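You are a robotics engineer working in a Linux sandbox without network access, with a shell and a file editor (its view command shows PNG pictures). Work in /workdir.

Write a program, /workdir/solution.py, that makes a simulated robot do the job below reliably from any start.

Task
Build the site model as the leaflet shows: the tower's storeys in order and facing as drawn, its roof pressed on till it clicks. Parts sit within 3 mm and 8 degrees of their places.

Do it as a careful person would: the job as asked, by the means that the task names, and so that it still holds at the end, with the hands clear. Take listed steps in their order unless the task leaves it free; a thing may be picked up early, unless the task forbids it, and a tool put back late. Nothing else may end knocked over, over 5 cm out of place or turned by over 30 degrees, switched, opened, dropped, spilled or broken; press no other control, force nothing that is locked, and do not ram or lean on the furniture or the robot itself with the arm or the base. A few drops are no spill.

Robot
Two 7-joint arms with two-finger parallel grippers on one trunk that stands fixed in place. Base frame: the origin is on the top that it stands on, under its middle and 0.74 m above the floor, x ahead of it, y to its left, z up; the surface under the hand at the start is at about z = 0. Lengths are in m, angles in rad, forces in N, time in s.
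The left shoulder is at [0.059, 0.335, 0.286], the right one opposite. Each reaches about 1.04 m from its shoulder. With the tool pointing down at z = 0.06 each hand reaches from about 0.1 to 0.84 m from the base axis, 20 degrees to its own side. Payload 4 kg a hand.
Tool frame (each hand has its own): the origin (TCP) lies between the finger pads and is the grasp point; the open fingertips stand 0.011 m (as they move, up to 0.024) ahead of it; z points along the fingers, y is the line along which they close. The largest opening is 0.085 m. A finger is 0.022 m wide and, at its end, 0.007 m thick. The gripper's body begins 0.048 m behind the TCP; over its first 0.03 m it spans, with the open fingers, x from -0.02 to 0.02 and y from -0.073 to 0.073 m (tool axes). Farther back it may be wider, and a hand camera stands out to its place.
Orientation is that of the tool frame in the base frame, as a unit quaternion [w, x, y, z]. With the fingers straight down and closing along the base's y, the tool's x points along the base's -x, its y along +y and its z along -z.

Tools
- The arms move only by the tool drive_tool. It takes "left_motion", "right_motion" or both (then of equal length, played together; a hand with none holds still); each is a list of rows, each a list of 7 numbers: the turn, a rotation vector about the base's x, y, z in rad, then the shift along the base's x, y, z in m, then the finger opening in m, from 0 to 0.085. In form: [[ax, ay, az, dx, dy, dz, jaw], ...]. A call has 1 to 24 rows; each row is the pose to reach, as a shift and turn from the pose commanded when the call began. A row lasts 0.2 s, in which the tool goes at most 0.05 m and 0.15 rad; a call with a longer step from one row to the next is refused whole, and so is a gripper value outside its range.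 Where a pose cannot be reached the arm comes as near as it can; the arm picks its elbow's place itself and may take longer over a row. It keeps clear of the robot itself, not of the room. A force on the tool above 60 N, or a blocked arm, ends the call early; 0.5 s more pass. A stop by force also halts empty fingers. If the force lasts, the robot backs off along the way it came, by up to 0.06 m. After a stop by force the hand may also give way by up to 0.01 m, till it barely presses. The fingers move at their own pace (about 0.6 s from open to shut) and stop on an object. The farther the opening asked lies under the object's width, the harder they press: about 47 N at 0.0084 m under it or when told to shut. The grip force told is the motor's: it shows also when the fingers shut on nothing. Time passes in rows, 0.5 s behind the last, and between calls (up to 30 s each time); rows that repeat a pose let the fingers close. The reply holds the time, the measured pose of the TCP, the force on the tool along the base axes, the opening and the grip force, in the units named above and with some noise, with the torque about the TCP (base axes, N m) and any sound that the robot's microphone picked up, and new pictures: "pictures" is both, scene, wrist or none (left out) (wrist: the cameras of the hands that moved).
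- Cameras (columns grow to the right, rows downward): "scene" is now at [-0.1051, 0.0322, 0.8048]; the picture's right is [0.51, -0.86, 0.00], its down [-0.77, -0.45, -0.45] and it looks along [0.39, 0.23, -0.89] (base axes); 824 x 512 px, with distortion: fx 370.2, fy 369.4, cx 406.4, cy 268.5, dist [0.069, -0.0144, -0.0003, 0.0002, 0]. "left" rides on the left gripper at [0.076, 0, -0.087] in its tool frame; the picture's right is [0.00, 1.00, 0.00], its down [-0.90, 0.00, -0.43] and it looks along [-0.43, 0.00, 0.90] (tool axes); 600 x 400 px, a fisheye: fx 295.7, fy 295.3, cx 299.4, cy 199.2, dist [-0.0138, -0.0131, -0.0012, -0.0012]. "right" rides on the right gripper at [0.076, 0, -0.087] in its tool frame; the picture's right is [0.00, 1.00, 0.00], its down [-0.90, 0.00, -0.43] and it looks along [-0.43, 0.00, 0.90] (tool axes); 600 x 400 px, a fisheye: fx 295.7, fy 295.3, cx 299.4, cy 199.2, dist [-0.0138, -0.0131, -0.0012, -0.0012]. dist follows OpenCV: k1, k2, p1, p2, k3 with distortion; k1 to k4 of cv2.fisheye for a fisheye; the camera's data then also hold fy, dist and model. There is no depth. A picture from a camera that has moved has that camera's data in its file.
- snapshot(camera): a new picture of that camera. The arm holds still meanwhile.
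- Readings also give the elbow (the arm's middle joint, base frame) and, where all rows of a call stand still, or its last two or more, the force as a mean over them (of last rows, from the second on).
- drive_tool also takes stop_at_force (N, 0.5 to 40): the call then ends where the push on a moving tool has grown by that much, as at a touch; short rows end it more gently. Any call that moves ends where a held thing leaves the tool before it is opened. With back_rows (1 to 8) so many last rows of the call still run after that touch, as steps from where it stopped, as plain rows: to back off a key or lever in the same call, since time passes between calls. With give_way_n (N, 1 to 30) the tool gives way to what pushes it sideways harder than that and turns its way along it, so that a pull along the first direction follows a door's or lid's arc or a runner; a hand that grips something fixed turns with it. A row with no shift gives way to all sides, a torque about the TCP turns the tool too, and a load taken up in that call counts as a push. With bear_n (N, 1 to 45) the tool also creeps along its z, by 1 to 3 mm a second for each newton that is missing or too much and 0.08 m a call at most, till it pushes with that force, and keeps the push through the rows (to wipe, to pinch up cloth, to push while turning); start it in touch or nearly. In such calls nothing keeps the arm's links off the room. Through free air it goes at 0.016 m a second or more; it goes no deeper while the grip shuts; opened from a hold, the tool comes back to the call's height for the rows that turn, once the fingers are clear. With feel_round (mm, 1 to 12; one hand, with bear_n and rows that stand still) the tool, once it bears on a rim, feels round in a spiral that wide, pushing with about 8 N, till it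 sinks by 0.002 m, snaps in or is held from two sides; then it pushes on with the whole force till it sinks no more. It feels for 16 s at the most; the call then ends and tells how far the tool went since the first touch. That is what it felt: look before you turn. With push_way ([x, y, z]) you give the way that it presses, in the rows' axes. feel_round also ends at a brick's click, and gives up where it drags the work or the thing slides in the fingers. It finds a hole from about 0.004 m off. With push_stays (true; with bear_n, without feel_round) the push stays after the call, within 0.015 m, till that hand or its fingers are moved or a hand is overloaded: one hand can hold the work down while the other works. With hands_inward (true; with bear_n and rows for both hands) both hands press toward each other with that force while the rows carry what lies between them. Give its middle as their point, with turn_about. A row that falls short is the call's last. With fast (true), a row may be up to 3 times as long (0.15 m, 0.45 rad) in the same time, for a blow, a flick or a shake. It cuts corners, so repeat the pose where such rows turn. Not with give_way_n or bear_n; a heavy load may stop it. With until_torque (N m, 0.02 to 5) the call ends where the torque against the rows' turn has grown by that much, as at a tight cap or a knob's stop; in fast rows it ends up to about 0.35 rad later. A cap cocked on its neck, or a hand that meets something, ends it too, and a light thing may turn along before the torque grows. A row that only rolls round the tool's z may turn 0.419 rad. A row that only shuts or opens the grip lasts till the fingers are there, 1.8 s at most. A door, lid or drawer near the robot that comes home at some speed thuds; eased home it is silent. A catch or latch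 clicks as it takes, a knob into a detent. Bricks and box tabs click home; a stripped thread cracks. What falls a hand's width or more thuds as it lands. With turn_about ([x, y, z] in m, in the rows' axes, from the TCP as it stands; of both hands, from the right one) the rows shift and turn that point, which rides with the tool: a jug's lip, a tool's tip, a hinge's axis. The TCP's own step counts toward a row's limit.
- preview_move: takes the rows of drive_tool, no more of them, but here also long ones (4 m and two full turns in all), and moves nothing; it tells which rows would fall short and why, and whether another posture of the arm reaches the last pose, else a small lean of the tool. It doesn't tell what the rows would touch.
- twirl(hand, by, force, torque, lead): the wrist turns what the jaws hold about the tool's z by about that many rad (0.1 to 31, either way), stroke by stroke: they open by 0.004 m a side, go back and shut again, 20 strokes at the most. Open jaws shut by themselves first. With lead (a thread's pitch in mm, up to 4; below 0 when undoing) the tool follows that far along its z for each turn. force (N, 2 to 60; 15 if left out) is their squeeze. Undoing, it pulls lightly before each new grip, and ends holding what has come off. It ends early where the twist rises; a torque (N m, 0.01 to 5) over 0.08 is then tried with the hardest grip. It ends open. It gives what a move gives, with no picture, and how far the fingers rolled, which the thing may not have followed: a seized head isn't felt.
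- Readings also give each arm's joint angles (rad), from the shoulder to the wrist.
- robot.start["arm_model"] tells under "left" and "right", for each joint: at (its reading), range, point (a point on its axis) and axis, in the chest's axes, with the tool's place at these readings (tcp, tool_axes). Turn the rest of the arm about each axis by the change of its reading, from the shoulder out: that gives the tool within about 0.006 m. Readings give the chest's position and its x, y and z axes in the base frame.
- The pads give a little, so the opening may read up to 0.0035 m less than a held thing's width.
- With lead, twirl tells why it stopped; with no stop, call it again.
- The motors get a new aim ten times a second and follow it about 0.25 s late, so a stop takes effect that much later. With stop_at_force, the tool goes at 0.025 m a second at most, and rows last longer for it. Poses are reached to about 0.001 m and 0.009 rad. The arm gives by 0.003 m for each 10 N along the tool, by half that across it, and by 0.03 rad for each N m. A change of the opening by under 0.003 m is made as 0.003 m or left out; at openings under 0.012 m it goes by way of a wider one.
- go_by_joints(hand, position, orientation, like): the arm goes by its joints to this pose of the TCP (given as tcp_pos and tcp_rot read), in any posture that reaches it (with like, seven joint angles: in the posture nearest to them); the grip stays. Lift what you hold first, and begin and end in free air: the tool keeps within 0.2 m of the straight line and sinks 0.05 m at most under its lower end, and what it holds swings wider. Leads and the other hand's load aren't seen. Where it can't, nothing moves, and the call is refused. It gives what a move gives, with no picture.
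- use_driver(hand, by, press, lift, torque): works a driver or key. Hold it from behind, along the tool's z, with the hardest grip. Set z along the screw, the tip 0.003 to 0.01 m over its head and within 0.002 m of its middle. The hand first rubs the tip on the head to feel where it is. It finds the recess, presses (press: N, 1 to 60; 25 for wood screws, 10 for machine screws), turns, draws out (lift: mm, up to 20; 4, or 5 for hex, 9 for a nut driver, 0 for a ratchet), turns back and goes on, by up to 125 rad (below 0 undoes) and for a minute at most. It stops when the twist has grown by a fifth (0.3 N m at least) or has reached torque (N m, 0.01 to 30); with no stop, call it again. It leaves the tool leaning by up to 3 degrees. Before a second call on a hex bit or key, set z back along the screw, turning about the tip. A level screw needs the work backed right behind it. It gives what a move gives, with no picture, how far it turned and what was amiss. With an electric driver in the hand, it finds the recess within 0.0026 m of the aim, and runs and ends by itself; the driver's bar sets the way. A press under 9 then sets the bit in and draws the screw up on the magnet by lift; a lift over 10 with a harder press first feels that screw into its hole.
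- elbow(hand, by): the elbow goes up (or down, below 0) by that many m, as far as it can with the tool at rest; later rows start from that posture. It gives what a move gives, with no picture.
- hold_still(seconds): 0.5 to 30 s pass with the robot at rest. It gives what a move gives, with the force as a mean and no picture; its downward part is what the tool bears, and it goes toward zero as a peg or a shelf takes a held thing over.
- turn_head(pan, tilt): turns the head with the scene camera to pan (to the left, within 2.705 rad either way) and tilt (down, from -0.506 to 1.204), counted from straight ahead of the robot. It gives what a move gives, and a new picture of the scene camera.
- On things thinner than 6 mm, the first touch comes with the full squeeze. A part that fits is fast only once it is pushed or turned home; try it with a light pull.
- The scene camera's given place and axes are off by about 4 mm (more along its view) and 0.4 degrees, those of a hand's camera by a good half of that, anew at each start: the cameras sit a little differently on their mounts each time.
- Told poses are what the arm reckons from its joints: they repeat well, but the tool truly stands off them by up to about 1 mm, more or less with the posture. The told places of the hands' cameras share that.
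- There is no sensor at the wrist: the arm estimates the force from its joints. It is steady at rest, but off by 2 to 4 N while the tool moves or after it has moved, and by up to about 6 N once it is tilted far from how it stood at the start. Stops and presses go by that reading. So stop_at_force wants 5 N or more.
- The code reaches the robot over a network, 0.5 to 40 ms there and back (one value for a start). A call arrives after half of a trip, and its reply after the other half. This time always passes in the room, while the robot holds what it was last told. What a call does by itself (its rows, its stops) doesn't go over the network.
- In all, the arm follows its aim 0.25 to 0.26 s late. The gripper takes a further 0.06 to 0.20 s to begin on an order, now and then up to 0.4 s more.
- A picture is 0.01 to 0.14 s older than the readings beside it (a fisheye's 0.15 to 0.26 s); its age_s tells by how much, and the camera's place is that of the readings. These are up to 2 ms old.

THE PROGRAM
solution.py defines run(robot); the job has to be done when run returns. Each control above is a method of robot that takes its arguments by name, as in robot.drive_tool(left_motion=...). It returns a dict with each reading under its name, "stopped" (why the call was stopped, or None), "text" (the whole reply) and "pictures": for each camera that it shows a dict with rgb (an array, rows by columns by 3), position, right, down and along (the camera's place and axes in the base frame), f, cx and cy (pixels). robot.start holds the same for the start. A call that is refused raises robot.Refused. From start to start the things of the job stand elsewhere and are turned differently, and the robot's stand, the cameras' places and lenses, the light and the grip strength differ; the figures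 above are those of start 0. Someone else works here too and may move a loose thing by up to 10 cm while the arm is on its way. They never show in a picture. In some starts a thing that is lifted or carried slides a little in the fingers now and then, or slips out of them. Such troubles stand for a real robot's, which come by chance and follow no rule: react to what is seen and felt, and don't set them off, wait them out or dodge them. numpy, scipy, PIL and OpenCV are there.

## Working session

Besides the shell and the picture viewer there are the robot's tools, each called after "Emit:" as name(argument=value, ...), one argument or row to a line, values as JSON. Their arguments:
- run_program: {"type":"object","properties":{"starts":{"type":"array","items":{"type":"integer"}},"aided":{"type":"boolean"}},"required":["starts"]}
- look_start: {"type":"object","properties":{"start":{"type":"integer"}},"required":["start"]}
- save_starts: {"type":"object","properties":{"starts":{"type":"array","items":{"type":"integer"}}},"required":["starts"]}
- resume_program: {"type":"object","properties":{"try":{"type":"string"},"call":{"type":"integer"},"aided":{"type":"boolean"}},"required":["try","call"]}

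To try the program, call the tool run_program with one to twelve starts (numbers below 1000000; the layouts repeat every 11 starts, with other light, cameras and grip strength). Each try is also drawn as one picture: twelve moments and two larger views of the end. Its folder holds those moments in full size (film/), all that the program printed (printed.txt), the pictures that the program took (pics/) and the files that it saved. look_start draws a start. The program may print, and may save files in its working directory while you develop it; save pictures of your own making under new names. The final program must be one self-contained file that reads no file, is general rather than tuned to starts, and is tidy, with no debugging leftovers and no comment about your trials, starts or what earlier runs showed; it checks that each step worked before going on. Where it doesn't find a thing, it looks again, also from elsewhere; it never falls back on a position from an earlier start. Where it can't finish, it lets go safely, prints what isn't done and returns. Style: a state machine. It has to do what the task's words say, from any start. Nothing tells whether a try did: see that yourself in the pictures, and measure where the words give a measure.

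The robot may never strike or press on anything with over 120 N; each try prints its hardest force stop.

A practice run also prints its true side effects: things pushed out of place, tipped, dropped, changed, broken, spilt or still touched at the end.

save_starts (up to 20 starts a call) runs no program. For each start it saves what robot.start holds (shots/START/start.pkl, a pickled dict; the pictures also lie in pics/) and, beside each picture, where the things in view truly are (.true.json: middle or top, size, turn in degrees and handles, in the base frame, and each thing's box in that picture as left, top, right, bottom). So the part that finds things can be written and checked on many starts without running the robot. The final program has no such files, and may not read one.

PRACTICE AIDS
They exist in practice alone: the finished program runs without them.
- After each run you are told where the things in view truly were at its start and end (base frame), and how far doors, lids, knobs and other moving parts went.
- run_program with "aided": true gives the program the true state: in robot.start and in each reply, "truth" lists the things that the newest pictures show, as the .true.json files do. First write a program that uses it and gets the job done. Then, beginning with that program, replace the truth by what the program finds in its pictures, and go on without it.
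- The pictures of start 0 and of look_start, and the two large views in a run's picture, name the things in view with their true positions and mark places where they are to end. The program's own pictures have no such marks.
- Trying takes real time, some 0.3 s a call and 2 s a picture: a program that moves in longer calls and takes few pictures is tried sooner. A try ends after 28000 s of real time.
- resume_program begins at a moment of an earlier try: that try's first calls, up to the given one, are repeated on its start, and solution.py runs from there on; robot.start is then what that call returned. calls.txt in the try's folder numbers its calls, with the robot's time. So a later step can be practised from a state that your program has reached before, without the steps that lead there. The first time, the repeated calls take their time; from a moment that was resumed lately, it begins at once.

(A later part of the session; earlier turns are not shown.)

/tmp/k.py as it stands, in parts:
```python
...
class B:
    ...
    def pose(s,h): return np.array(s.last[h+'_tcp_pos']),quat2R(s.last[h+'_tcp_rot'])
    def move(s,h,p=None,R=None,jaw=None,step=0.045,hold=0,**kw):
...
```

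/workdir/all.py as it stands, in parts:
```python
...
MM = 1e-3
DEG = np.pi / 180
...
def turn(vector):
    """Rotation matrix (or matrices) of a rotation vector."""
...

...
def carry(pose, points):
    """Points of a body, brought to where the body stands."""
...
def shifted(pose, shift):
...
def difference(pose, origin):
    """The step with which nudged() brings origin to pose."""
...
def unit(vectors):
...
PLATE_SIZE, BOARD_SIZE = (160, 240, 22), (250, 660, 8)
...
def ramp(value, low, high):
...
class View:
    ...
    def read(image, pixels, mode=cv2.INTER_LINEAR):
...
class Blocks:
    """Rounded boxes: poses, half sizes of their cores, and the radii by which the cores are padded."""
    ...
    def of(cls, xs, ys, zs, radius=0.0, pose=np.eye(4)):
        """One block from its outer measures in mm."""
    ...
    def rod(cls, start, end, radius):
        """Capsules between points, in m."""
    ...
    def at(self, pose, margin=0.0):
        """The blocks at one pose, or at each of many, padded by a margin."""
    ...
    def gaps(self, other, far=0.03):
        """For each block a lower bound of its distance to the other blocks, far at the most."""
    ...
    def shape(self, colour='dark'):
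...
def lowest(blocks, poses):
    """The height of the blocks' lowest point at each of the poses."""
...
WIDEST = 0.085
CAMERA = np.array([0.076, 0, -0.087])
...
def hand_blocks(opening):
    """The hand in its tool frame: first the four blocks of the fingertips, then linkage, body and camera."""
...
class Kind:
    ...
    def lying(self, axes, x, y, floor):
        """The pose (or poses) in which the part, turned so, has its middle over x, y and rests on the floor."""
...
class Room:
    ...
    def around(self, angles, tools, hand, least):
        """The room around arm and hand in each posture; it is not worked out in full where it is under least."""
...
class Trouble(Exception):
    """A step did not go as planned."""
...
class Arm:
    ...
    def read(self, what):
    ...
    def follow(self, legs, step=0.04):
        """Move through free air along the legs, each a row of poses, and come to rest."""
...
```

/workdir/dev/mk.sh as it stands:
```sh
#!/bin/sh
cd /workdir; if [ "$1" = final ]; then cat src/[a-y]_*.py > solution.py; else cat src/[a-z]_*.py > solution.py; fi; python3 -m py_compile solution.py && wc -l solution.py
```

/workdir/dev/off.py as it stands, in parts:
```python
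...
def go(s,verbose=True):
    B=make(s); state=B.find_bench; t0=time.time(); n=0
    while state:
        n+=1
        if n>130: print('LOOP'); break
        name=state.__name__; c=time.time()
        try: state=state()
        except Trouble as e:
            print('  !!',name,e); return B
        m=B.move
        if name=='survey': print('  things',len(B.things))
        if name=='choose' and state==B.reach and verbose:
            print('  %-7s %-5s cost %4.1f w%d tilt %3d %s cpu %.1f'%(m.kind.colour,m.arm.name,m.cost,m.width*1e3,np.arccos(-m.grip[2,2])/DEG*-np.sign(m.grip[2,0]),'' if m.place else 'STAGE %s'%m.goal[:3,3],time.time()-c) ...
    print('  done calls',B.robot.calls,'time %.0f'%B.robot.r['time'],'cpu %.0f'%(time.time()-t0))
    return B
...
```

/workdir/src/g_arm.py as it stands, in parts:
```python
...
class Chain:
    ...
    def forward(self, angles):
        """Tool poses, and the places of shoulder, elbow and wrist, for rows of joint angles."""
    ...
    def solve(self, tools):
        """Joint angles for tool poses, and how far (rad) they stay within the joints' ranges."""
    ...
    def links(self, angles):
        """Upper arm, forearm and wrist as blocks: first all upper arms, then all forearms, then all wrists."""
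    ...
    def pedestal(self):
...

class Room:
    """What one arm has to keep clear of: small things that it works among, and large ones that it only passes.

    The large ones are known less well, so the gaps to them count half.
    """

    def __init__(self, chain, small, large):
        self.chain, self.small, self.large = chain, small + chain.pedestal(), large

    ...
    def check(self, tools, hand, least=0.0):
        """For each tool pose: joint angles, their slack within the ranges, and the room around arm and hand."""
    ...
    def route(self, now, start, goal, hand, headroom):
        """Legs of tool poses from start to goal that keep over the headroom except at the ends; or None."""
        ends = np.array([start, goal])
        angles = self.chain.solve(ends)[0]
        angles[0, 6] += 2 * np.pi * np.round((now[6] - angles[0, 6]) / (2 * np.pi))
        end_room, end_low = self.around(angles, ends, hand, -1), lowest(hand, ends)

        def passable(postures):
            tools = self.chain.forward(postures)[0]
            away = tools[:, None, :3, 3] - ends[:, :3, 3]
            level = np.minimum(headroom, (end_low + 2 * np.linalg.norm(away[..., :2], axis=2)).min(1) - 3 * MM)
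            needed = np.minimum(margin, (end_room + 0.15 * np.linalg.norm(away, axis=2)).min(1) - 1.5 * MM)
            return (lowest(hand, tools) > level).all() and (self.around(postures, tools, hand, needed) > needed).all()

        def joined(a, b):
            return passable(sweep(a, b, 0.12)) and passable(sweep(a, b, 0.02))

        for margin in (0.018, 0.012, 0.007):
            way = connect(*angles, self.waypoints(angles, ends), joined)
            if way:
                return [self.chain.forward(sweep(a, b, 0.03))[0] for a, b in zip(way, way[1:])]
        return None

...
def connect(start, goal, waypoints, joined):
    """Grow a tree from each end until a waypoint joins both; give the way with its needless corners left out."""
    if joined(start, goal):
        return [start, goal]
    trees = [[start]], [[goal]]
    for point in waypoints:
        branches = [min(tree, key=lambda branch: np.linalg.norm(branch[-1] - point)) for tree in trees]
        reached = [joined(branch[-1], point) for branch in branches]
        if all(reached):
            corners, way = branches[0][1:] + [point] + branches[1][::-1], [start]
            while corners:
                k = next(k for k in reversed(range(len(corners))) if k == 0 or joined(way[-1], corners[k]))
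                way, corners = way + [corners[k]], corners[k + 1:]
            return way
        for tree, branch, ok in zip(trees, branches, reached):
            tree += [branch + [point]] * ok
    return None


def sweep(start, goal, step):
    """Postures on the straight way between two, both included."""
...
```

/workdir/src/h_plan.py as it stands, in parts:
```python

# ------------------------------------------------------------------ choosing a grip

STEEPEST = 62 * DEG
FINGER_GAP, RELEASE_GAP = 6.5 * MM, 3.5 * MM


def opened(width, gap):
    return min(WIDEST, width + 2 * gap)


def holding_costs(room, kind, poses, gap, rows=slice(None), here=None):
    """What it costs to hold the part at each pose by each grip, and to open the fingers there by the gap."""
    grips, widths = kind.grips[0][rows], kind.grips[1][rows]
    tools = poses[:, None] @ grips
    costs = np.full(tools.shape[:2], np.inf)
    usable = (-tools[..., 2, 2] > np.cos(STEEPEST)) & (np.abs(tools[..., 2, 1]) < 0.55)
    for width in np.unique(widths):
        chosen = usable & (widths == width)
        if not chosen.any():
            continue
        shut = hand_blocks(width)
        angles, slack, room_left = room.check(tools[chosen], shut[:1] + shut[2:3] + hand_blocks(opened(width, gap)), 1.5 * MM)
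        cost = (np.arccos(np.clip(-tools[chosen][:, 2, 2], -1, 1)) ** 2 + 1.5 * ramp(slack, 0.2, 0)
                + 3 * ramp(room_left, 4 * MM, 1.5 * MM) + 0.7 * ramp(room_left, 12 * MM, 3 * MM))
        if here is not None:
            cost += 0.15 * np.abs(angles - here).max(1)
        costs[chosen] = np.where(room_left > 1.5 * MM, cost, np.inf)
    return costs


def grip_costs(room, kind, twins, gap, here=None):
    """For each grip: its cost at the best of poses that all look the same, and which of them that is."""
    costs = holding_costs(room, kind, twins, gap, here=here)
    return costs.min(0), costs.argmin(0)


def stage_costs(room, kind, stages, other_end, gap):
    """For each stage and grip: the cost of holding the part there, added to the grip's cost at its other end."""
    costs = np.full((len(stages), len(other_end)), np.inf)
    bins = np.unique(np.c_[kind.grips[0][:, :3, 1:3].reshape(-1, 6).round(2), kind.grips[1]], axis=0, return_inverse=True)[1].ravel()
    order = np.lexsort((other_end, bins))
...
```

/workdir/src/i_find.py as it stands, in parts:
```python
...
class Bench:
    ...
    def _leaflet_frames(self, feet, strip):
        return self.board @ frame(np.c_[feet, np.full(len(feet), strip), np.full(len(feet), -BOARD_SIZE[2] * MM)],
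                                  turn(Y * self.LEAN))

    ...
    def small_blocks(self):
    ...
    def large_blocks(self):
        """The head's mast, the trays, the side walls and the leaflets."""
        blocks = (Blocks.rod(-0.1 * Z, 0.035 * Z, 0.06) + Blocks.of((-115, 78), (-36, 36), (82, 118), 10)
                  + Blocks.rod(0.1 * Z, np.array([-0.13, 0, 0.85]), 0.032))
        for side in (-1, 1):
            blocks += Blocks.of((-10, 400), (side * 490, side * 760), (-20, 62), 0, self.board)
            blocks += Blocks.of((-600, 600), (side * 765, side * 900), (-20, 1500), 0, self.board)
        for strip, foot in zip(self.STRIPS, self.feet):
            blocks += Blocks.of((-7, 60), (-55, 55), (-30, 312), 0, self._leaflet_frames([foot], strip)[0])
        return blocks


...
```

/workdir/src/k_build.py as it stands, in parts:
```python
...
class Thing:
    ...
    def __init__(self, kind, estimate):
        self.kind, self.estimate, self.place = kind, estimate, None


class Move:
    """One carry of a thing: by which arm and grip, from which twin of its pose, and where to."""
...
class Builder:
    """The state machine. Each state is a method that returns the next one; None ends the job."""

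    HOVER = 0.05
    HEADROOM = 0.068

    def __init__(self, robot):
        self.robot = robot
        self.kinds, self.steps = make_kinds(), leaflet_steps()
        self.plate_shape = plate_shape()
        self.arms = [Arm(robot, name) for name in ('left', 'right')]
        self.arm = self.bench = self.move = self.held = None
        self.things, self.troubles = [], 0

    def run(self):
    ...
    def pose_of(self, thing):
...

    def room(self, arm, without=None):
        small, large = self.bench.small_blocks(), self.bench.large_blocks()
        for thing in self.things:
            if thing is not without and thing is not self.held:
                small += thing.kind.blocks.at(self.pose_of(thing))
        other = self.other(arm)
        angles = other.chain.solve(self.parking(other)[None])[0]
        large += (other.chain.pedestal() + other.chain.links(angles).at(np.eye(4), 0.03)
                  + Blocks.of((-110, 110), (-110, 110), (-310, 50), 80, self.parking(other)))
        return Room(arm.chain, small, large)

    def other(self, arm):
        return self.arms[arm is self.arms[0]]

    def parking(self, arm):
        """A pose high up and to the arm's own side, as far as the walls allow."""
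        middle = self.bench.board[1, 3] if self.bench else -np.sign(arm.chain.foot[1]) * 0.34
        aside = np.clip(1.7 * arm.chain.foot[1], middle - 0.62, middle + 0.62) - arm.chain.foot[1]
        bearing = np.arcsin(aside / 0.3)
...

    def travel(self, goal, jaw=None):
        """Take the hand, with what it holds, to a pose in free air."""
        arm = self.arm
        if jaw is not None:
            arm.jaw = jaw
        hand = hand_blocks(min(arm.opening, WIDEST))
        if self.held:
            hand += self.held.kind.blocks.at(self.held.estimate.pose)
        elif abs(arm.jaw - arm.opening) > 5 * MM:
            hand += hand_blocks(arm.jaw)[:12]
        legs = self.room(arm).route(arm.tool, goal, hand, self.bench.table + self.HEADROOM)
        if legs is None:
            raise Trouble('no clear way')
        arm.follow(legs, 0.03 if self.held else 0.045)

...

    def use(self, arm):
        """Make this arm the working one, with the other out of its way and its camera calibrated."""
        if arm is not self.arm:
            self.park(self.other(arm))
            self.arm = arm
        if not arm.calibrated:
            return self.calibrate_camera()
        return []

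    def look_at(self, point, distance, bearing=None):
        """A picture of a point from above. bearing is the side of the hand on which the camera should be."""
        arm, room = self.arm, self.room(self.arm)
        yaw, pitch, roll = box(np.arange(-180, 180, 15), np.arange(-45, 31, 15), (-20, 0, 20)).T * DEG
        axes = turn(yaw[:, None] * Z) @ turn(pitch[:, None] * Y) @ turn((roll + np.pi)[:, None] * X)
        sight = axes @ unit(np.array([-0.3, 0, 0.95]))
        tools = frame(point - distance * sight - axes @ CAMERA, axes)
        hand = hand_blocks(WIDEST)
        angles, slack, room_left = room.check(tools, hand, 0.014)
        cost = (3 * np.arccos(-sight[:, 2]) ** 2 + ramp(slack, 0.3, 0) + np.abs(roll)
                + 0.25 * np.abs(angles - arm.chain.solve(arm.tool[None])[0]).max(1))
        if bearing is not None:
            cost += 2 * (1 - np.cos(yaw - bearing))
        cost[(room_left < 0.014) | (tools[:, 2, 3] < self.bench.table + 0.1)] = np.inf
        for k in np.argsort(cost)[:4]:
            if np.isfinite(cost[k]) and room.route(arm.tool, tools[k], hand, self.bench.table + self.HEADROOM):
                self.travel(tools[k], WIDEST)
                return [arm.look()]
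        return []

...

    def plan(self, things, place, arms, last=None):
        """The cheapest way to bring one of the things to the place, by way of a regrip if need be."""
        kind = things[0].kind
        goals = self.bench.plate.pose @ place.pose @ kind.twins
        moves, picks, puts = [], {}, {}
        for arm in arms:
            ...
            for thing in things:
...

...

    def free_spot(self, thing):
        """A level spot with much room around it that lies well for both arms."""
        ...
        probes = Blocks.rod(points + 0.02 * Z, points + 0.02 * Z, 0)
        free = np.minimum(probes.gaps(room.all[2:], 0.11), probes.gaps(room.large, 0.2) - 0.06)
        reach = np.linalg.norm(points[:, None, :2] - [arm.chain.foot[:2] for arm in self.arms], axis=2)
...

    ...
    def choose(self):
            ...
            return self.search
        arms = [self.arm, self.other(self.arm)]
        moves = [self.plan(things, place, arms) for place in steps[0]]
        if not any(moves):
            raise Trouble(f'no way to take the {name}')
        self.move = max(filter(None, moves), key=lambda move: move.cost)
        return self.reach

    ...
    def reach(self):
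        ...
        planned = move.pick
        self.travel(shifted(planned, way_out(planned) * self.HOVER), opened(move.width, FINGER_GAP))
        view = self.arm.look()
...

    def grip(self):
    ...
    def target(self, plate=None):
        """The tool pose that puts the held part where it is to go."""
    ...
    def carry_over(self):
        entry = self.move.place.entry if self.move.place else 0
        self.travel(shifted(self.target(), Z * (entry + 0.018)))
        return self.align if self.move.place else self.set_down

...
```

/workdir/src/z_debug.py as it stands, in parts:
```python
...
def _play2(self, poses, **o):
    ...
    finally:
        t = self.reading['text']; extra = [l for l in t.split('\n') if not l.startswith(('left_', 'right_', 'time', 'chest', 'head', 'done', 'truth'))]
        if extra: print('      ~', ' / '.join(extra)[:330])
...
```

```bash
cd /workdir; python3 - <<'EOF'
s=open('src/g_arm.py').read()
s=s.replace('''                return [self.chain.forward(sweep(a, b, 0.03))[0] for a, b in zip(way, way[1:])]
''','''                legs = [self.chain.forward(sweep(a, b, 0.03)[1:])[0] for a, b in zip(way, way[1:])]
                legs[-1][-1] = goal
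                return legs
''')
open('src/g_arm.py','w').write(s)

open('src/h_plan.py','w').write('''

# ------------------------------------------------------------------ choosing a grip

STEEPEST = 62 * DEG
FINGER_GAP, RELEASE_GAP = 6.5 * MM, 3.5 * MM
HOVER = 0.05


def opened(width, gap):
    return min(WIDEST, width + 2 * gap)


def holding_costs(room, kind, poses, gap, rows=slice(None), rise=HOVER):
    """What it costs to hold the part at each pose by each grip, to open the fingers there by the gap and to rise."""
    grips, widths = kind.grips[0][rows], kind.grips[1][rows]
    tools = poses[:, None] @ grips
    costs = np.full(tools.shape[:2], np.inf)
    usable = (-tools[..., 2, 2] > np.cos(STEEPEST)) & (np.abs(tools[..., 2, 1]) < 0.55)
    for width in np.unique(widths):
        chosen = usable & (widths == width)
        if not chosen.any():
            continue
        low, shut = tools[chosen], hand_blocks(width)
        hand = shut[:1] + shut[2:3] + hand_blocks(opened(width, gap))
        slack, room_left = room.check(low, hand, 1.5 * MM)[1:]
        for height in np.linspace(rise, 0, int(rise / 0.055) + 2)[:-1]:
            live = room_left > 1.5 * MM
            if live.any():
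                above = room.check(shifted(low[live], Z * height), hand, 1.5 * MM)
                slack[live], room_left[live] = np.minimum((slack[live], room_left[live]), above[1:])
        cost = (np.arccos(np.clip(-low[:, 2, 2], -1, 1)) ** 2 + 1.5 * ramp(slack, 0.2, 0)
                + 3 * ramp(room_left, 4 * MM, 1.5 * MM) + 1.2 * ramp(room_left, 15 * MM, 3 * MM))
        costs[chosen] = np.where(room_left > 1.5 * MM, cost, np.inf)
    return costs


def grip_costs(room, kind, pose, gap, rise=HOVER, here=None):
    """For each grip: its cost at the best of the pose's twins, and which twin that is."""
    twins = pose @ kind.twins
    costs = holding_costs(room, kind, twins, gap, rise=rise)
    usable = np.isfinite(costs)
    if here is not None and usable.any():
        costs[usable] += 0.15 * np.abs(room.chain.solve((twins[:, None] @ kind.grips[0])[usable])[0] - here).max(1)
    return costs.min(0), kind.twins[costs.argmin(0)]


def stage_costs(room, kind, stages, other_end, gap):
    """For each stage and grip: the cost of holding the part there, added to the grip's cost at its other end."""
    costs = np.full((len(stages), len(other_end)), np.inf)
    ways = np.c_[kind.grips[0][:, :3, 1:3].reshape(-1, 6).round(2), kind.grips[1]]
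    bins = np.unique(ways, axis=0, return_inverse=True)[1].ravel()
    order = np.lexsort((other_end, bins))
    rank = np.arange(len(order)) - np.searchsorted(bins[order], bins[order])
    rows = order[(rank < 6) & np.isfinite(other_end[order])]
    if len(rows):
        costs[:, rows] = holding_costs(room, kind, stages, gap, rows) + other_end[rows]
    return costs


def view_costs(kind):
    """How badly each grip lets the hand's camera see the part's foot."""
    grips = kind.grips[0]
    slant = np.arccos(unit(carry(grips, CAMERA) - kind.shape.middle)[:, 2])
    if kind.least_view:
        return np.where(slant > kind.least_view, ramp(slant, kind.least_view + 0.2, kind.least_view), np.inf)
    return 1.5 * ramp(slant, 60 * DEG, 90 * DEG)
''')

s=open('src/k_build.py').read()
s=s.replace("    HOVER = 0.05\n","").replace("self.HOVER","HOVER")
i=s.index('    def room(self'); j=s.index('    def other(self')
s=s[:i]+'''    def room(self, arm, without=None):
        """The room for an arm. While it is not the working arm, the one that is counts as parked."""
        other = self.other(arm)
        tool, angles = other.tool, other.angles[None]
        if other is self.arm and without:
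            tool = self.parking(other)
            angles = other.chain.solve(tool[None])[0]
        small, large = Blocks.of((-2000, 2000), (-2000, 2000), (-100, 0)), (
            head_blocks() + other.chain.pedestal() + other.chain.links(angles).at(np.eye(4), 0.015)
            + Blocks.of((-100, 100), (-80, 80), (-310, 25), 50, tool))
        if self.bench:
            small, large = self.bench.small_blocks(), large + self.bench.large_blocks()
        for thing in self.things:
            if thing is not without and thing is not self.held:
                small += thing.kind.blocks.at(self.pose_of(thing))
        return Room(arm.chain, small, large)

'''+s[j:]
i=s.index('    def travel(self'); j=s.index('    def use(self')
s=s[:i]+'''    def route(self, arm, goal, jaw):
        """A clear way for the hand, with what it holds, while its fingers go to a new opening; or None."""
        hand = hand_blocks(min(arm.opening, WIDEST))
        if self.held:
            hand += self.held.kind.blocks.at(self.held.estimate.pose)
        elif abs(jaw - arm.opening) > 5 * MM:
            hand += hand_blocks(jaw)[:12]
        return self.room(arm).route(arm.angles, arm.tool, goal, hand, self.HEADROOM if self.bench else 0.2)

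    def travel(self, arm, goal, jaw=None):
        legs = self.route(arm, goal, jaw or arm.jaw)
        if legs is None:
            raise Trouble(f'there is no clear way for the {arm.name} arm')
        arm.jaw = jaw or arm.jaw
        arm.follow(legs, 0.03 if self.held else 0.045)

    def park(self, arm):
        if np.linalg.norm(difference(self.parking(arm), arm.tool)[:3]) > 0.02:
            self.travel(arm, self.parking(arm))

'''+s[j:]
s=s.replace('''            if np.isfinite(cost[k]) and room.route(arm.tool, tools[k], hand, self.bench.table + self.HEADROOM):
                self.travel(tools[k], WIDEST)''','''            if np.isfinite(cost[k]) and self.route(arm, tools[k], WIDEST):
                self.travel(arm, tools[k], WIDEST)''')
s=s.replace("self.travel(shifted(planned","self.travel(self.arm, shifted(planned").replace("self.travel(shifted(self.target()","self.travel(self.arm, shifted(self.target()")
i=s.index('    def plan(self'); j=s.index('    def free_spot(self')
s=s[:i]+'''    def plan(self, things, places):
        """The best move toward filling the hardest of the places, by way of a regrip if need be."""
        kind, plate = things[0].kind, self.bench.plate.pose
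        picks, puts, moves = {}, {place: {} for place in places}, {place: [] for place in places}
        for arm in (self.arm, self.other(self.arm)):
            here = arm.chain.solve(arm.tool[None])[0]
            for thing in things:
                cost, twins = grip_costs(self.room(arm, thing), kind, thing.estimate.pose, FINGER_GAP, here=here)
                picks[arm, thing] = cost + self.SWITCH * (arm is not self.arm), twins
            room = self.room(arm, things[0] if len(things) == 1 else 'nothing')
            for place in places:
                cost, goals = grip_costs(room, kind, plate @ place.pose, RELEASE_GAP, max(HOVER, place.entry + 0.02))
                puts[place][arm] = cost + view_costs(kind) + kind.grips[2]
                for thing in things:
                    total = picks[arm, thing][0] + puts[place][arm]
                    k = np.argmin(total)
                    moves[place].append(Move(thing, arm, k, picks[arm, thing][1][k], place, place.pose @ goals[k], total[k]))
            best = max((min(moves[place], key=lambda move: move.cost) for place in places), key=lambda move: move.cost)
            if best.cost < 3.5:
                break
        if best.cost > 6:
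            best = min([best] + self.regrips(things, picks, puts[best.place]), key=lambda move: move.cost)
        if not np.isfinite(best.cost):
            raise Trouble(f'there is no way to take the {places[0].kind}')
        return best

    def regrips(self, things, picks, puts):
        """Moves that set a thing down on a free spot from where it can be taken better."""
        kind, moves = things[0].kind, []
        for thing in things:
            spot = self.free_spot(thing)
            toppled = thing.estimate.pose[2, 2] < 0.7
            rests = [rest for rest in kind.rests if rest[2, 2] > 0.99 or (toppled and abs(rest[2, 2]) < 0.1)]
            stages = np.concatenate([kind.lying(turn(np.arange(0, 360, 15)[:, None] * DEG * Z) @ rest, *spot) for rest in rests])
            onward = np.where(stages[:, 2, 2] > 0.99, 30.0, 40.0 if thing.estimate.pose[2, 2] < -0.3 else np.inf)
            for arm, put in puts.items():
                costs = stage_costs(self.room(arm, thing), kind, stages, put, FINGER_GAP)
                onward = np.minimum(onward, costs.min(1) + self.SWITCH * (arm is not self.arm))
            for arm in puts:
                pick, twins = picks[arm, thing]
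                total = (stage_costs(self.room(arm, thing), kind, stages, pick + kind.grips[2], RELEASE_GAP)
                         + onward[:, None] + 1.5 + thing.regrips)
                stage, k = np.unravel_index(np.argmin(total), total.shape)
                moves.append(Move(thing, arm, k, twins[k], None, stages[stage], total[stage, k]))
        return moves

'''+s[j:]
s=s.replace("    HEADROOM = 0.068\n","    HEADROOM = 0.068\n    SWITCH = 1.2\n")
s=s.replace("self.kind, self.estimate, self.place = kind, estimate, None","self.kind, self.estimate, self.place, self.regrips = kind, estimate, None, 0")
s=s.replace('''        arms = [self.arm, self.other(self.arm)]
        moves = [self.plan(things, place, arms) for place in steps[0]]
        if not any(moves):
            raise Trouble(f'no way to take the {name}')
        self.move = max(filter(None, moves), key=lambda move: move.cost)
''','''        self.move = self.plan(things, steps[0])
''')
s=s.replace("free = np.minimum(probes.gaps(room.all[2:], 0.11)","free = np.minimum(probes.gaps(room.small[2:], 0.11)")
open('src/k_build.py','w').write(s)

s=open('src/i_find.py').read()
s=s.replace('''        """The head's mast, the trays, the side walls and the leaflets."""
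        blocks = (Blocks.rod(-0.1 * Z, 0.035 * Z, 0.06) + Blocks.of((-115, 78), (-36, 36), (82, 118), 10)
                  + Blocks.rod(0.1 * Z, np.array([-0.13, 0, 0.85]), 0.032))
        for side in (-1, 1):
            blocks += Blocks.of((-10, 400), (side * 490, side * 760), (-20, 62), 0, self.board)
            blocks += Blocks.of((-600, 600), (side * 765, side * 900), (-20, 1500), 0, self.board)
        for strip, foot in zip(self.STRIPS, self.feet):
            blocks += Blocks.of((-7, 60), (-55, 55), (-30, 312), 0, self._leaflet_frames([foot], strip)[0])
        return blocks
''','''        """The leaflets, the trays and the side walls."""
        blocks = Blocks.of((-7, 60), (-55, 55), (-30, 312)).at(self._leaflet_frames(self.feet, self.STRIPS))
        for side in (-1, 1):
            blocks += Blocks.of((-10, 400), (side * 490, side * 760), (-20, 62), 0, self.board)
            blocks += Blocks.of((-600, 600), (side * 765, side * 900), (-20, 1500), 0, self.board)
        return blocks
''')
s=s.replace("np.c_[feet, np.full(len(feet), strip), np.full(len(feet), -BOARD_SIZE[2] * MM)],\n                                  turn(Y * self.LEAN))","np.stack(np.broadcast_arrays(feet, strip, -BOARD_SIZE[2] * MM), 1), turn(Y * self.LEAN))")
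open('src/i_find.py','w').write(s)
s=open('src/g_arm.py').read()
s=s.replace('class Room:','''def head_blocks():
    """The mast that bears the head."""
    return (Blocks.rod(-0.1 * Z, 0.035 * Z, 0.06) + Blocks.of((-115, 78), (-36, 36), (82, 118), 10)
            + Blocks.rod(0.1 * Z, np.array([-0.13, 0, 0.85]), 0.032))


class Room:''',1)
open('src/g_arm.py','w').write(s)
s=open('dev/off.py').read()
s=s.replace("        if name=='survey': print('  things',len(B.things))\n","        if name=='survey' and len(B.things)!=12: print('  things',len(B.things))\n")
s=s.replace("""print('  %-7s %-5s cost %4.1f w%d tilt %3d %s cpu %.1f'%(m.kind.colour,m.arm.name,m.cost,m.width*1e3,np.arccos(-m.grip[2,2])/DEG*-np.sign(m.grip[2,0]),'' if m.place else 'STAGE %s'%m.goal[:3,3],time.time()-c))""",
"""print('%s:%s %.1f w%d t%d%s |'%(m.kind.colour[:3],m.arm.name[0].upper(),m.cost,m.width*1e3,np.arccos(-m.grip[2,2])/DEG*-np.sign(m.grip[2,0]),'' if m.place else ' STAGE'),end=' ')""")
open('dev/off.py','w').write(s)
EOF
(python3 dev/off.py 0 1 2 3 4 5 > /tmp/a.txt 2>&1 &  python3 dev/off.py 6 7 8 9 10 > /tmp/b.txt 2>&1; wait); cat /tmp/a.txt /tmp/b.txt | cut -c1-600
```

```text
layout 0
yel:L 2.5 w58 t7 | Traceback (most recent call last):
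  File "/workdir/dev/off.py", line 91, in <module>
    print('layout',s); B=go(s)
                         ~~^^^
  File "/workdir/dev/off.py", line 80, in go
    try: state=state()
               ~~~~~^^
  File "/workdir/all.py", line 1627, in carry_over
    self.travel(self.arm, shifted(self.target(), Z * (entry + 0.018)))
    ~~~~~~~~~~~^^^^^^^^^^^^^^^^^^^^^^^^^^^^^^^^^^^^^^^^^^^^^^^^^^^^^^^
  File "/workdir/all.py", line 1331, in travel
    legs = self.route(arm, goal, jaw or arm.jaw)
  File "/workdir/all.py", line 1328, in route
    return self.room(arm).route(arm.angles, arm.tool, goal, hand, self.HEADROOM if self.bench else 0.2)
           ~~~~~~~~~~~~~~~~~~~~^^^^^^^^^^^^^^^^^^^^^^^^^^^^^^^^^^^^^^^^^^^^^^^^^^^^^^^^^^^^^^^^^^^^^^^^
  File "/workdir/all.py", line 840, in route
    way = connect(*angles, self.waypoints(angles, ends), joined)
  File "/workdir/all.py", line 875, in connect
    tree += [branch + [point]] * ok
            ~~~~~~~~~~~~~~~~~~~^~~~
TypeError: can't multiply sequence by non-int of type 'numpy.bool'
layout 6
yel:L 2.1 w58 t7 | Traceback (most recent call last):
  File "/workdir/dev/off.py", line 91, in <module>
    print('layout',s); B=go(s)
                         ~~^^^
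  File "/workdir/dev/off.py", line 80, in go
    try: state=state()
               ~~~~~^^
  File "/workdir/all.py", line 1627, in carry_over
    self.travel(self.arm, shifted(self.target(), Z * (entry + 0.018)))
    ~~~~~~~~~~~^^^^^^^^^^^^^^^^^^^^^^^^^^^^^^^^^^^^^^^^^^^^^^^^^^^^^^^
  File "/workdir/all.py", line 1331, in travel
    legs = self.route(arm, goal, jaw or arm.jaw)
  File "/workdir/all.py", line 1328, in route
    return self.room(arm).route(arm.angles, arm.tool, goal, hand, self.HEADROOM if self.bench else 0.2)
           ~~~~~~~~~~~~~~~~~~~~^^^^^^^^^^^^^^^^^^^^^^^^^^^^^^^^^^^^^^^^^^^^^^^^^^^^^^^^^^^^^^^^^^^^^^^^
  File "/workdir/all.py", line 840, in route
    way = connect(*angles, self.waypoints(angles, ends), joined)
  File "/workdir/all.py", line 875, in connect
    tree += [branch + [point]] * ok
            ~~~~~~~~~~~~~~~~~~~^~~~
TypeError: can't multiply sequence by non-int of type 'numpy.bool'
```

```bash
cd /workdir; python3 - <<'EOF'
s=open('src/g_arm.py').read()
s=s.replace('''        for tree, branch, ok in zip(trees, branches, reached):
            tree += [branch + [point]] * ok
''','''        if any(reached):
            k = reached.index(True)
            trees[k].append(branches[k] + [point])
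''')
open('src/g_arm.py','w').write(s)
s=open('src/k_build.py').read()
s=s.replace("def room(self, arm, without=None):","def room(self, arm, *without):").replace("if other is self.arm and without:","if other is self.arm:")
s=s.replace("if thing is not without and thing is not self.held:","if thing not in without and thing is not self.held:")
s=s.replace("self.room(arm, things[0] if len(things) == 1 else 'nothing')","self.room(arm, *things)")
open('src/k_build.py','w').write(s)
EOF
cat > dev/offall.sh <<'EOF'
cd /workdir; export OMP_NUM_THREADS=1 OPENBLAS_NUM_THREADS=1
(python3 dev/off.py 0 1 2 3 4 5 > /tmp/a.txt 2>&1 &  python3 dev/off.py 6 7 8 9 10 > /tmp/b.txt 2>&1; wait); cat /tmp/a.txt /tmp/b.txt | cut -c1-600
EOF
sh dev/offall.sh
```

```text
layout 0
yel:L 2.5 w58 t7 | pur:L 2.8 w50 t15 | pin:R 4.8 w18 t-22 | gre:R 1.5 w24 t15 | gre:R 1.2 w24 t22 | gre:R 1.1 w24 t29 | ora:L 5.3 w58 t22 | whi:L 4.0 w58 t29 | tea:L 6.6 w42 t45 | whi:L 4.4 w58 t29 | blu:L 2.8 w42 t0 | red:L 4.3 w34 t0 |   done calls 148 time 316 cpu 29
layout 1
yel:L 2.9 w58 t7 | pur:L 3.2 w50 t15 | pin:R 4.5 w18 t7 | gre:R 1.5 w24 t22 | gre:R 1.3 w24 t22 | gre:R 1.0 w24 t29 | ora:R 3.8 w58 t22 | whi:R 3.8 w42 t-29 | tea:L 7.6 w42 t45 | whi:L 2.7 w58 t7 | blu:L 2.5 w58 t7 | red:L 5.5 w34 t0 |   done calls 145 time 307 cpu 26
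layout 2
yel:R 2.8 w58 t15 | pur:R 4.8 w50 t15 | pin:R 13.3 w18 t0 STAGE | pin:L 8.6 w18 t22 | gre:R 3.3 w24 t45 | gre:R 1.7 w24 t37 | gre:R 1.9 w24 t37 | ora:R 3.8 w58 t22 | whi:R 4.0 w58 t29 | tea:L 4.0 w58 t0 | whi:L 2.3 w58 t0 | blu:L 2.1 w42 t0 | red:L 5.0 w30 t0 |   done calls 160 time 332 cpu 30
layout 3
yel:R 2.3 w58 t7 | pur:R 3.5 w50 t15 | pin:R 8.8 w18 t0 STAGE | pin:L 4.2 w18 t0 | gre:L 1.5 w24 t22 | gre:L 2.1 w24 t22 | gre:R 3.8 w24 t52 | ora:R 4.4 w58 t22 | whi:R 4.7 w42 t15 | tea:L 3.5 w42 t0 |   !! reach there is no clear way for the left arm
layout 4
yel:R 2.3 w58 t7 | pur:R 3.9 w50 t15 | pin:R 8.6 w18 t15 | gre:R 1.2 w24 t22 | gre:R 1.5 w24 t37 | gre:R 1.6 w24 t37 | ora:R 3.8 w58 t22 | whi:R 4.0 w58 t29 | tea:R 2.1 w42 t0 | whi:L 3.4 w42 t0 | blu:L 2.2 w42 t0 | red:L 4.4 w34 t0 |   done calls 143 time 295 cpu 19
layout 5
yel:L 2.2 w58 t7 | pur:L 3.1 w50 t15 | pin:R 4.2 w18 t0 | gre:R 1.5 w24 t22 | gre:R 1.2 w24 t29 | gre:R 1.2 w24 t22 | ora:L 5.7 w58 t29 | whi:L 4.3 w58 t29 | tea:L 3.2 w58 t15 | whi:L 4.5 w42 t37 | blu:L 2.5 w42 t0 | red:L 4.4 w34 t0 |   done calls 141 time 290 cpu 26
layout 6
yel:L 2.1 w58 t7 | pur:L 3.5 w50 t15 | pin:R 4.1 w18 t0 | gre:R 1.7 w24 t22 | gre:R 1.5 w24 t29 | gre:R 2.1 w24 t29 | ora:R 8.4 w58 t-15 STAGE | ora:R 3.7 w58 t-22 | whi:L 5.2 w58 t29 | tea:L 9.1 w58 t45 STAGE | tea:L 3.1 w42 t0 | whi:L 4.3 w58 t29 | blu:L 2.6 w42 t15 | red:L 4.1 w34 t0 |   done calls 166 time 352 cpu 27
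layout 7
yel:L 2.6 w58 t0 | pur:L 3.2 w50 t15 | pin:R 4.2 w18 t0 | gre:R 1.6 w24 t15 | gre:R 1.2 w24 t22 | gre:R 1.8 w24 t29 | ora:R 3.8 w58 t-22 | whi:R 4.3 w42 t-29 | tea:R 7.7 w58 t-22 STAGE | tea:R 3.1 w42 t-15 | whi:L 4.7 w42 t15 | blu:L 2.5 w58 t7 | red:L 4.2 w34 t0 |   done calls 151 time 302 cpu 23
layout 8
yel:R 4.6 w36 t7 | pur:R 3.9 w50 t15 | pin:R 9.0 w18 t0 STAGE | pin:L 4.6 w18 t-7 | gre:L 2.3 w24 t22 | gre:L 2.7 w24 t29 | gre:L 2.7 w24 t45 | ora:L 3.9 w58 t22 | whi:L 4.5 w42 t-45 | tea:L 2.6 w42 t7 | whi:L 2.5 w42 t7 | blu:L 2.1 w42 t0 | red:L 4.0 w34 t0 |   done calls 163 time 358 cpu 25
layout 9
yel:R 2.2 w58 t7 | pur:R 3.8 w50 t15 | pin:L 6.7 w18 t-22 | gre:L 1.9 w24 t22 | gre:L 3.4 w24 t37 | gre:R 3.3 w24 t45 | ora:R 3.8 w58 t22 | whi:R 4.6 w42 t22 | tea:L 3.8 w42 t7 | whi:L 2.6 w58 t7 | blu:L 2.1 w42 t0 | red:L 4.0 w34 t0 |   done calls 152 time 334 cpu 22
layout 10
yel:R 2.6 w58 t15 | pur:R 4.6 w50 t15 | pin:R 14.5 w18 t7 STAGE | pin:L 8.7 w18 t22 | gre:L 2.5 w24 t22 | gre:R 3.3 w24 t45 | gre:R 1.6 w24 t37 | ora:R 3.8 w58 t22 | whi:R 5.2 w42 t45 | tea:L 4.0 w58 t0 | whi:L 3.2 w42 t0 | blu:L 2.1 w42 t0 | red:L 3.9 w34 t0 |   done calls 159 time 324 cpu 33
```

```bash
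cd /workdir; python3 - <<'EOF'
s=open('src/z_debug.py').read()
s=s.replace("""if not l.startswith(('left_', 'right_', 'time', 'chest', 'head', 'done', 'truth'))]""","""if not l.startswith(('left_', 'right_', 'time', 'chest', 'head', 'done', 'truth')) and 'joints allow' not in l and 'changed by as much as was asked' not in l]""")
open('src/z_debug.py','w').write(s)
EOF
sh dev/mk.sh; cat > /tmp/t.py <<'EOF'
import sys; sys.argv=['x']
exec(open('/workdir/dev/off.py').read())
_r=Room.route
def r2(self,*a):
    o=_r(self,*a)
    if o is None:
        global L; L=(self,*a)
    return o
Room.route=r2
for s in (3,):
    B=go(s,False); R,now,start,goal,hand,_=L
    ends=np.array([start,goal]); ang,sl=R.chain.solve(ends); print(ends[:,:3,3],ang,sl,R.around(ang,ends,hand,-1)*1e3,lowest(hand,ends))
    for e in ends:
        up=shifted(e,np.arange(0,.2,.02)[:,None]*Z); a,sl=R.chain.solve(up); print(' up',(R.around(a,up,hand,-1)*1e3).round(),sl.round(2))
EOF
python3 /tmp/t.py
```

```text
1777 solution.py
  !! reach there is no clear way for the left arm
[[ 0.36  0.32  0.45]
 [ 0.07 -0.15  0.08]] [[ 0.03 -0.02 -0.    1.42 -0.    1.74  0.  ]
 [ 1.54  0.68  0.    1.68 -0.    0.78  0.05]] [0.21 0.63] [20.    7.56] [0.43 0.06]
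 up [20. 20. 20. 20. 20. 20. 20. 20. 20. 20.] [ 0.21  0.15  0.08  0.01 -0.06 -0.13 -0.21 -0.3  -0.39 -0.52]
 up [ 8.  5.  3. -2. -5. -5. -5. -4. -1.  4.] [0.63 0.68 0.74 0.79 0.84 0.9  0.85 0.79 0.74 0.68]
```

Emit:
run_program(
  starts=[0],
  aided=true,
)

```text
start 0: the program ran to its end; ended at 271 s after 149 calls; force stops 0; side effects: none; picture: runs/011_start0/film.png
truly, at the start (base frame, m): orange storey block middle [0.454, 0.495, 0.018], turned -25.0 degrees; white storey block middle [0.038, 0.484, 0.011], turned 36.0 degrees; teal storey block middle [0.14, 0.466, 0.011], turned -33.0 degrees; white storey block middle [0.292, 0.484, 0.019], turned 8.0 degrees; blue storey block middle [0.358, 0.645, 0.017], turned -61.0 degrees; market hall middle [0.419, 0.177, 0.027], turned 14.0 degrees; planetarium dome middle [0.181, -0.014, 0.026], turned -174.0 degrees; foot bridge middle [0.414, 0.329, 0.017], turned -85.0 degrees; model tree middle [0.218, 0.095, 0.032], turned -82.0 degrees; model tree middle [0.111, 0.169, 0.024], turned 159.0 degrees; model tree middle [0.158, 0.088, 0.024], turned 121.0 degrees; tower roof middle [0.229, 0.621, 0.025], turned 172.0 degrees; site model leaflet middle [0.602, 0.044, 0.133], turned -88.0 degrees; control board leaflet middle [0.622, 0.525, 0.133], turned -90.0 degrees; site plate middle [0.286, 0.3, 0.077], turned -90.0 degrees; model kit board middle [0.323, 0.3, 0.009], turned -90.0 degrees
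truly, at the end (base frame, m): orange storey block middle [0.455, 0.495, 0.018], turned -25.0 degrees; white storey block middle [0.038, 0.484, 0.011], turned 36.0 degrees; teal storey block middle [0.14, 0.466, 0.011], turned -33.0 degrees; white storey block middle [0.292, 0.484, 0.019], turned 8.0 degrees; blue storey block middle [0.358, 0.645, 0.017], turned -61.0 degrees; market hall middle [0.334, 0.23, 0.048], turned -92.0 degrees; planetarium dome middle [0.245, 0.214, 0.05], turned 149.0 degrees; foot bridge middle [0.245, 0.294, 0.048], turned -92.0 degrees; model tree middle [0.295, 0.35, 0.041], turned 175.0 degrees; model tree middle [0.491, 0.21, 0.012], turned -28.0 degrees; model tree middle [0.358, 0.313, 0.041], turned -90.0 degrees; tower roof middle [0.229, 0.621, 0.025], turned 172.0 degrees; site plate middle [0.29, 0.297, 0.077], turned -92.0 degrees; model kit board middle [0.323, 0.3, 0.009], turned -90.0 degrees; site model leaflet middle [0.602, 0.044, 0.133], turned -88.0 degrees; control board leaflet middle [0.622, 0.525, 0.133], turned -90.0 degrees
 9.6] seen [-0.04 -0.34  3.59  3.54  0.59  0.71] m0.68/0.95
[141.9] insert (cpu 0.3) 
    after: tool-seat [-0.26 -1.21 41.28 -0.02  0.05  1.53] F [-0.5, 0.1, -0.2] 
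[164.3] release (cpu 0.0) 
[167.8] choose (cpu 8.7) green right cost 1.5 w24 tilt 15 direct
[167.8] reach (cpu 0.3) m0.69 c0.79 q [ 1.06  0.77 -0.41  1.51  0.42  1.18  0.2 ] dq [-0.24  0.05 -0.41 -0.01  0.28  0.06 -0.24]
[180.3] grip (cpu 0.0) opening 23.9 force 27
[186.6] carry_over (cpu 0.3)  q [ 1.28  1.14  0.11  0.62 -0.32  1.22 -2.2 ] dq [ 0.03 -0.    0.11  0.   -0.11  0.01  0.04]
[194.1] align (cpu 1.1) m0.46 c9.00 inhand [-28.56  -0.03  51.79   0.79   8.54  -0.22]
    probe: tool-seat [-3.33  0.16 14.41  0.74 -0.74 -0.39] F [-2.4, 0.6, -1.3] True
    blocked: tool-seat [-3.33  0.16 14.41  0.74 -0.74 -0.39] F [-2.4, 0.6, -1.3] seen [-5.6   0.21 14.62  0.15 -0.66  0.56] m0.45/0.88
      ~ the right tool went since the first touch: [-0.0149, -0.0005, -0.0472]
    felt: tool-seat [-19.13   0.86 -34.59   0.87 -10.39  -2.73] F [-0.9, 4.0, 6.3] 
    seated: tool-seat [-19.13   0.86 -34.59   0.87 -10.39  -2.73] F [-0.9, 4.0, 6.3] seen [ -6.04   3.16 -37.66   1.01 -10.92  -1.71] m0.43/0.80
[200.8] insert (cpu 0.3) 
    after: tool-seat [-20.13  -1.14   5.41   0.58  -8.62  -2.54] F [-1.4, 1.3, -1.6] 
[211.1] release (cpu 0.0) 
[214.8] choose (cpu 6.7) green right cost 1.2 w24 tilt 22 direct
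[214.8] reach (cpu 0.2) m0.83 c0.56 q [ 1.08  0.63 -0.21  1.88 -0.48  0.52 -1.61] dq [-0.15  0.02 -0.21 -0.01  0.21 -0.07 -0.18]
[223.9] grip (cpu 0.0) opening 23.6 force 27
[230.7] carry_over (cpu 0.1)  q [ 0.95  1.13 -0.23  0.72 -0.14  1.48 -1.08] dq [-0.07  0.01 -0.23 -0.01  0.2  -0.02 -0.08]
align: the part is not to be seen between the fingers
      ~ right hand out of reach, approached as far as the arm can: row 1 (row 1: joint 4 at its end (1 is at the shoulder); short by 0.018 m and 0.0 rad)
recover: the right arm did not get through (it fell short)
[240.9] recover (cpu 0.4) 
[244.3] choose (cpu 4.8) green right cost 1.3 w24 tilt 22 direct
[244.3] reach (cpu 0.2) m0.89 c0.60 q [ 0.55  1.36 -1.52  1.49  0.96  1.58 -1.5 ] dq [-0.6   0.58 -1.52 -0.03  1.2   0.38 -1.  ]
[252.4] grip (cpu 0.0) opening 23.9 force 28
[259.2] carry_over (cpu 0.1)  q [ 0.75  1.41 -1.45  0.68  0.98  1.66 -1.48] dq [-0.28  0.28 -1.45 -0.03  1.32  0.15 -0.49]
align: the part is not to be seen between the fingers
[265.1] recover (cpu 0.6) 
[267.9] choose (cpu 0.0) 
[267.9] search (cpu 1.1) 
choose: there is no way to take the tree
```

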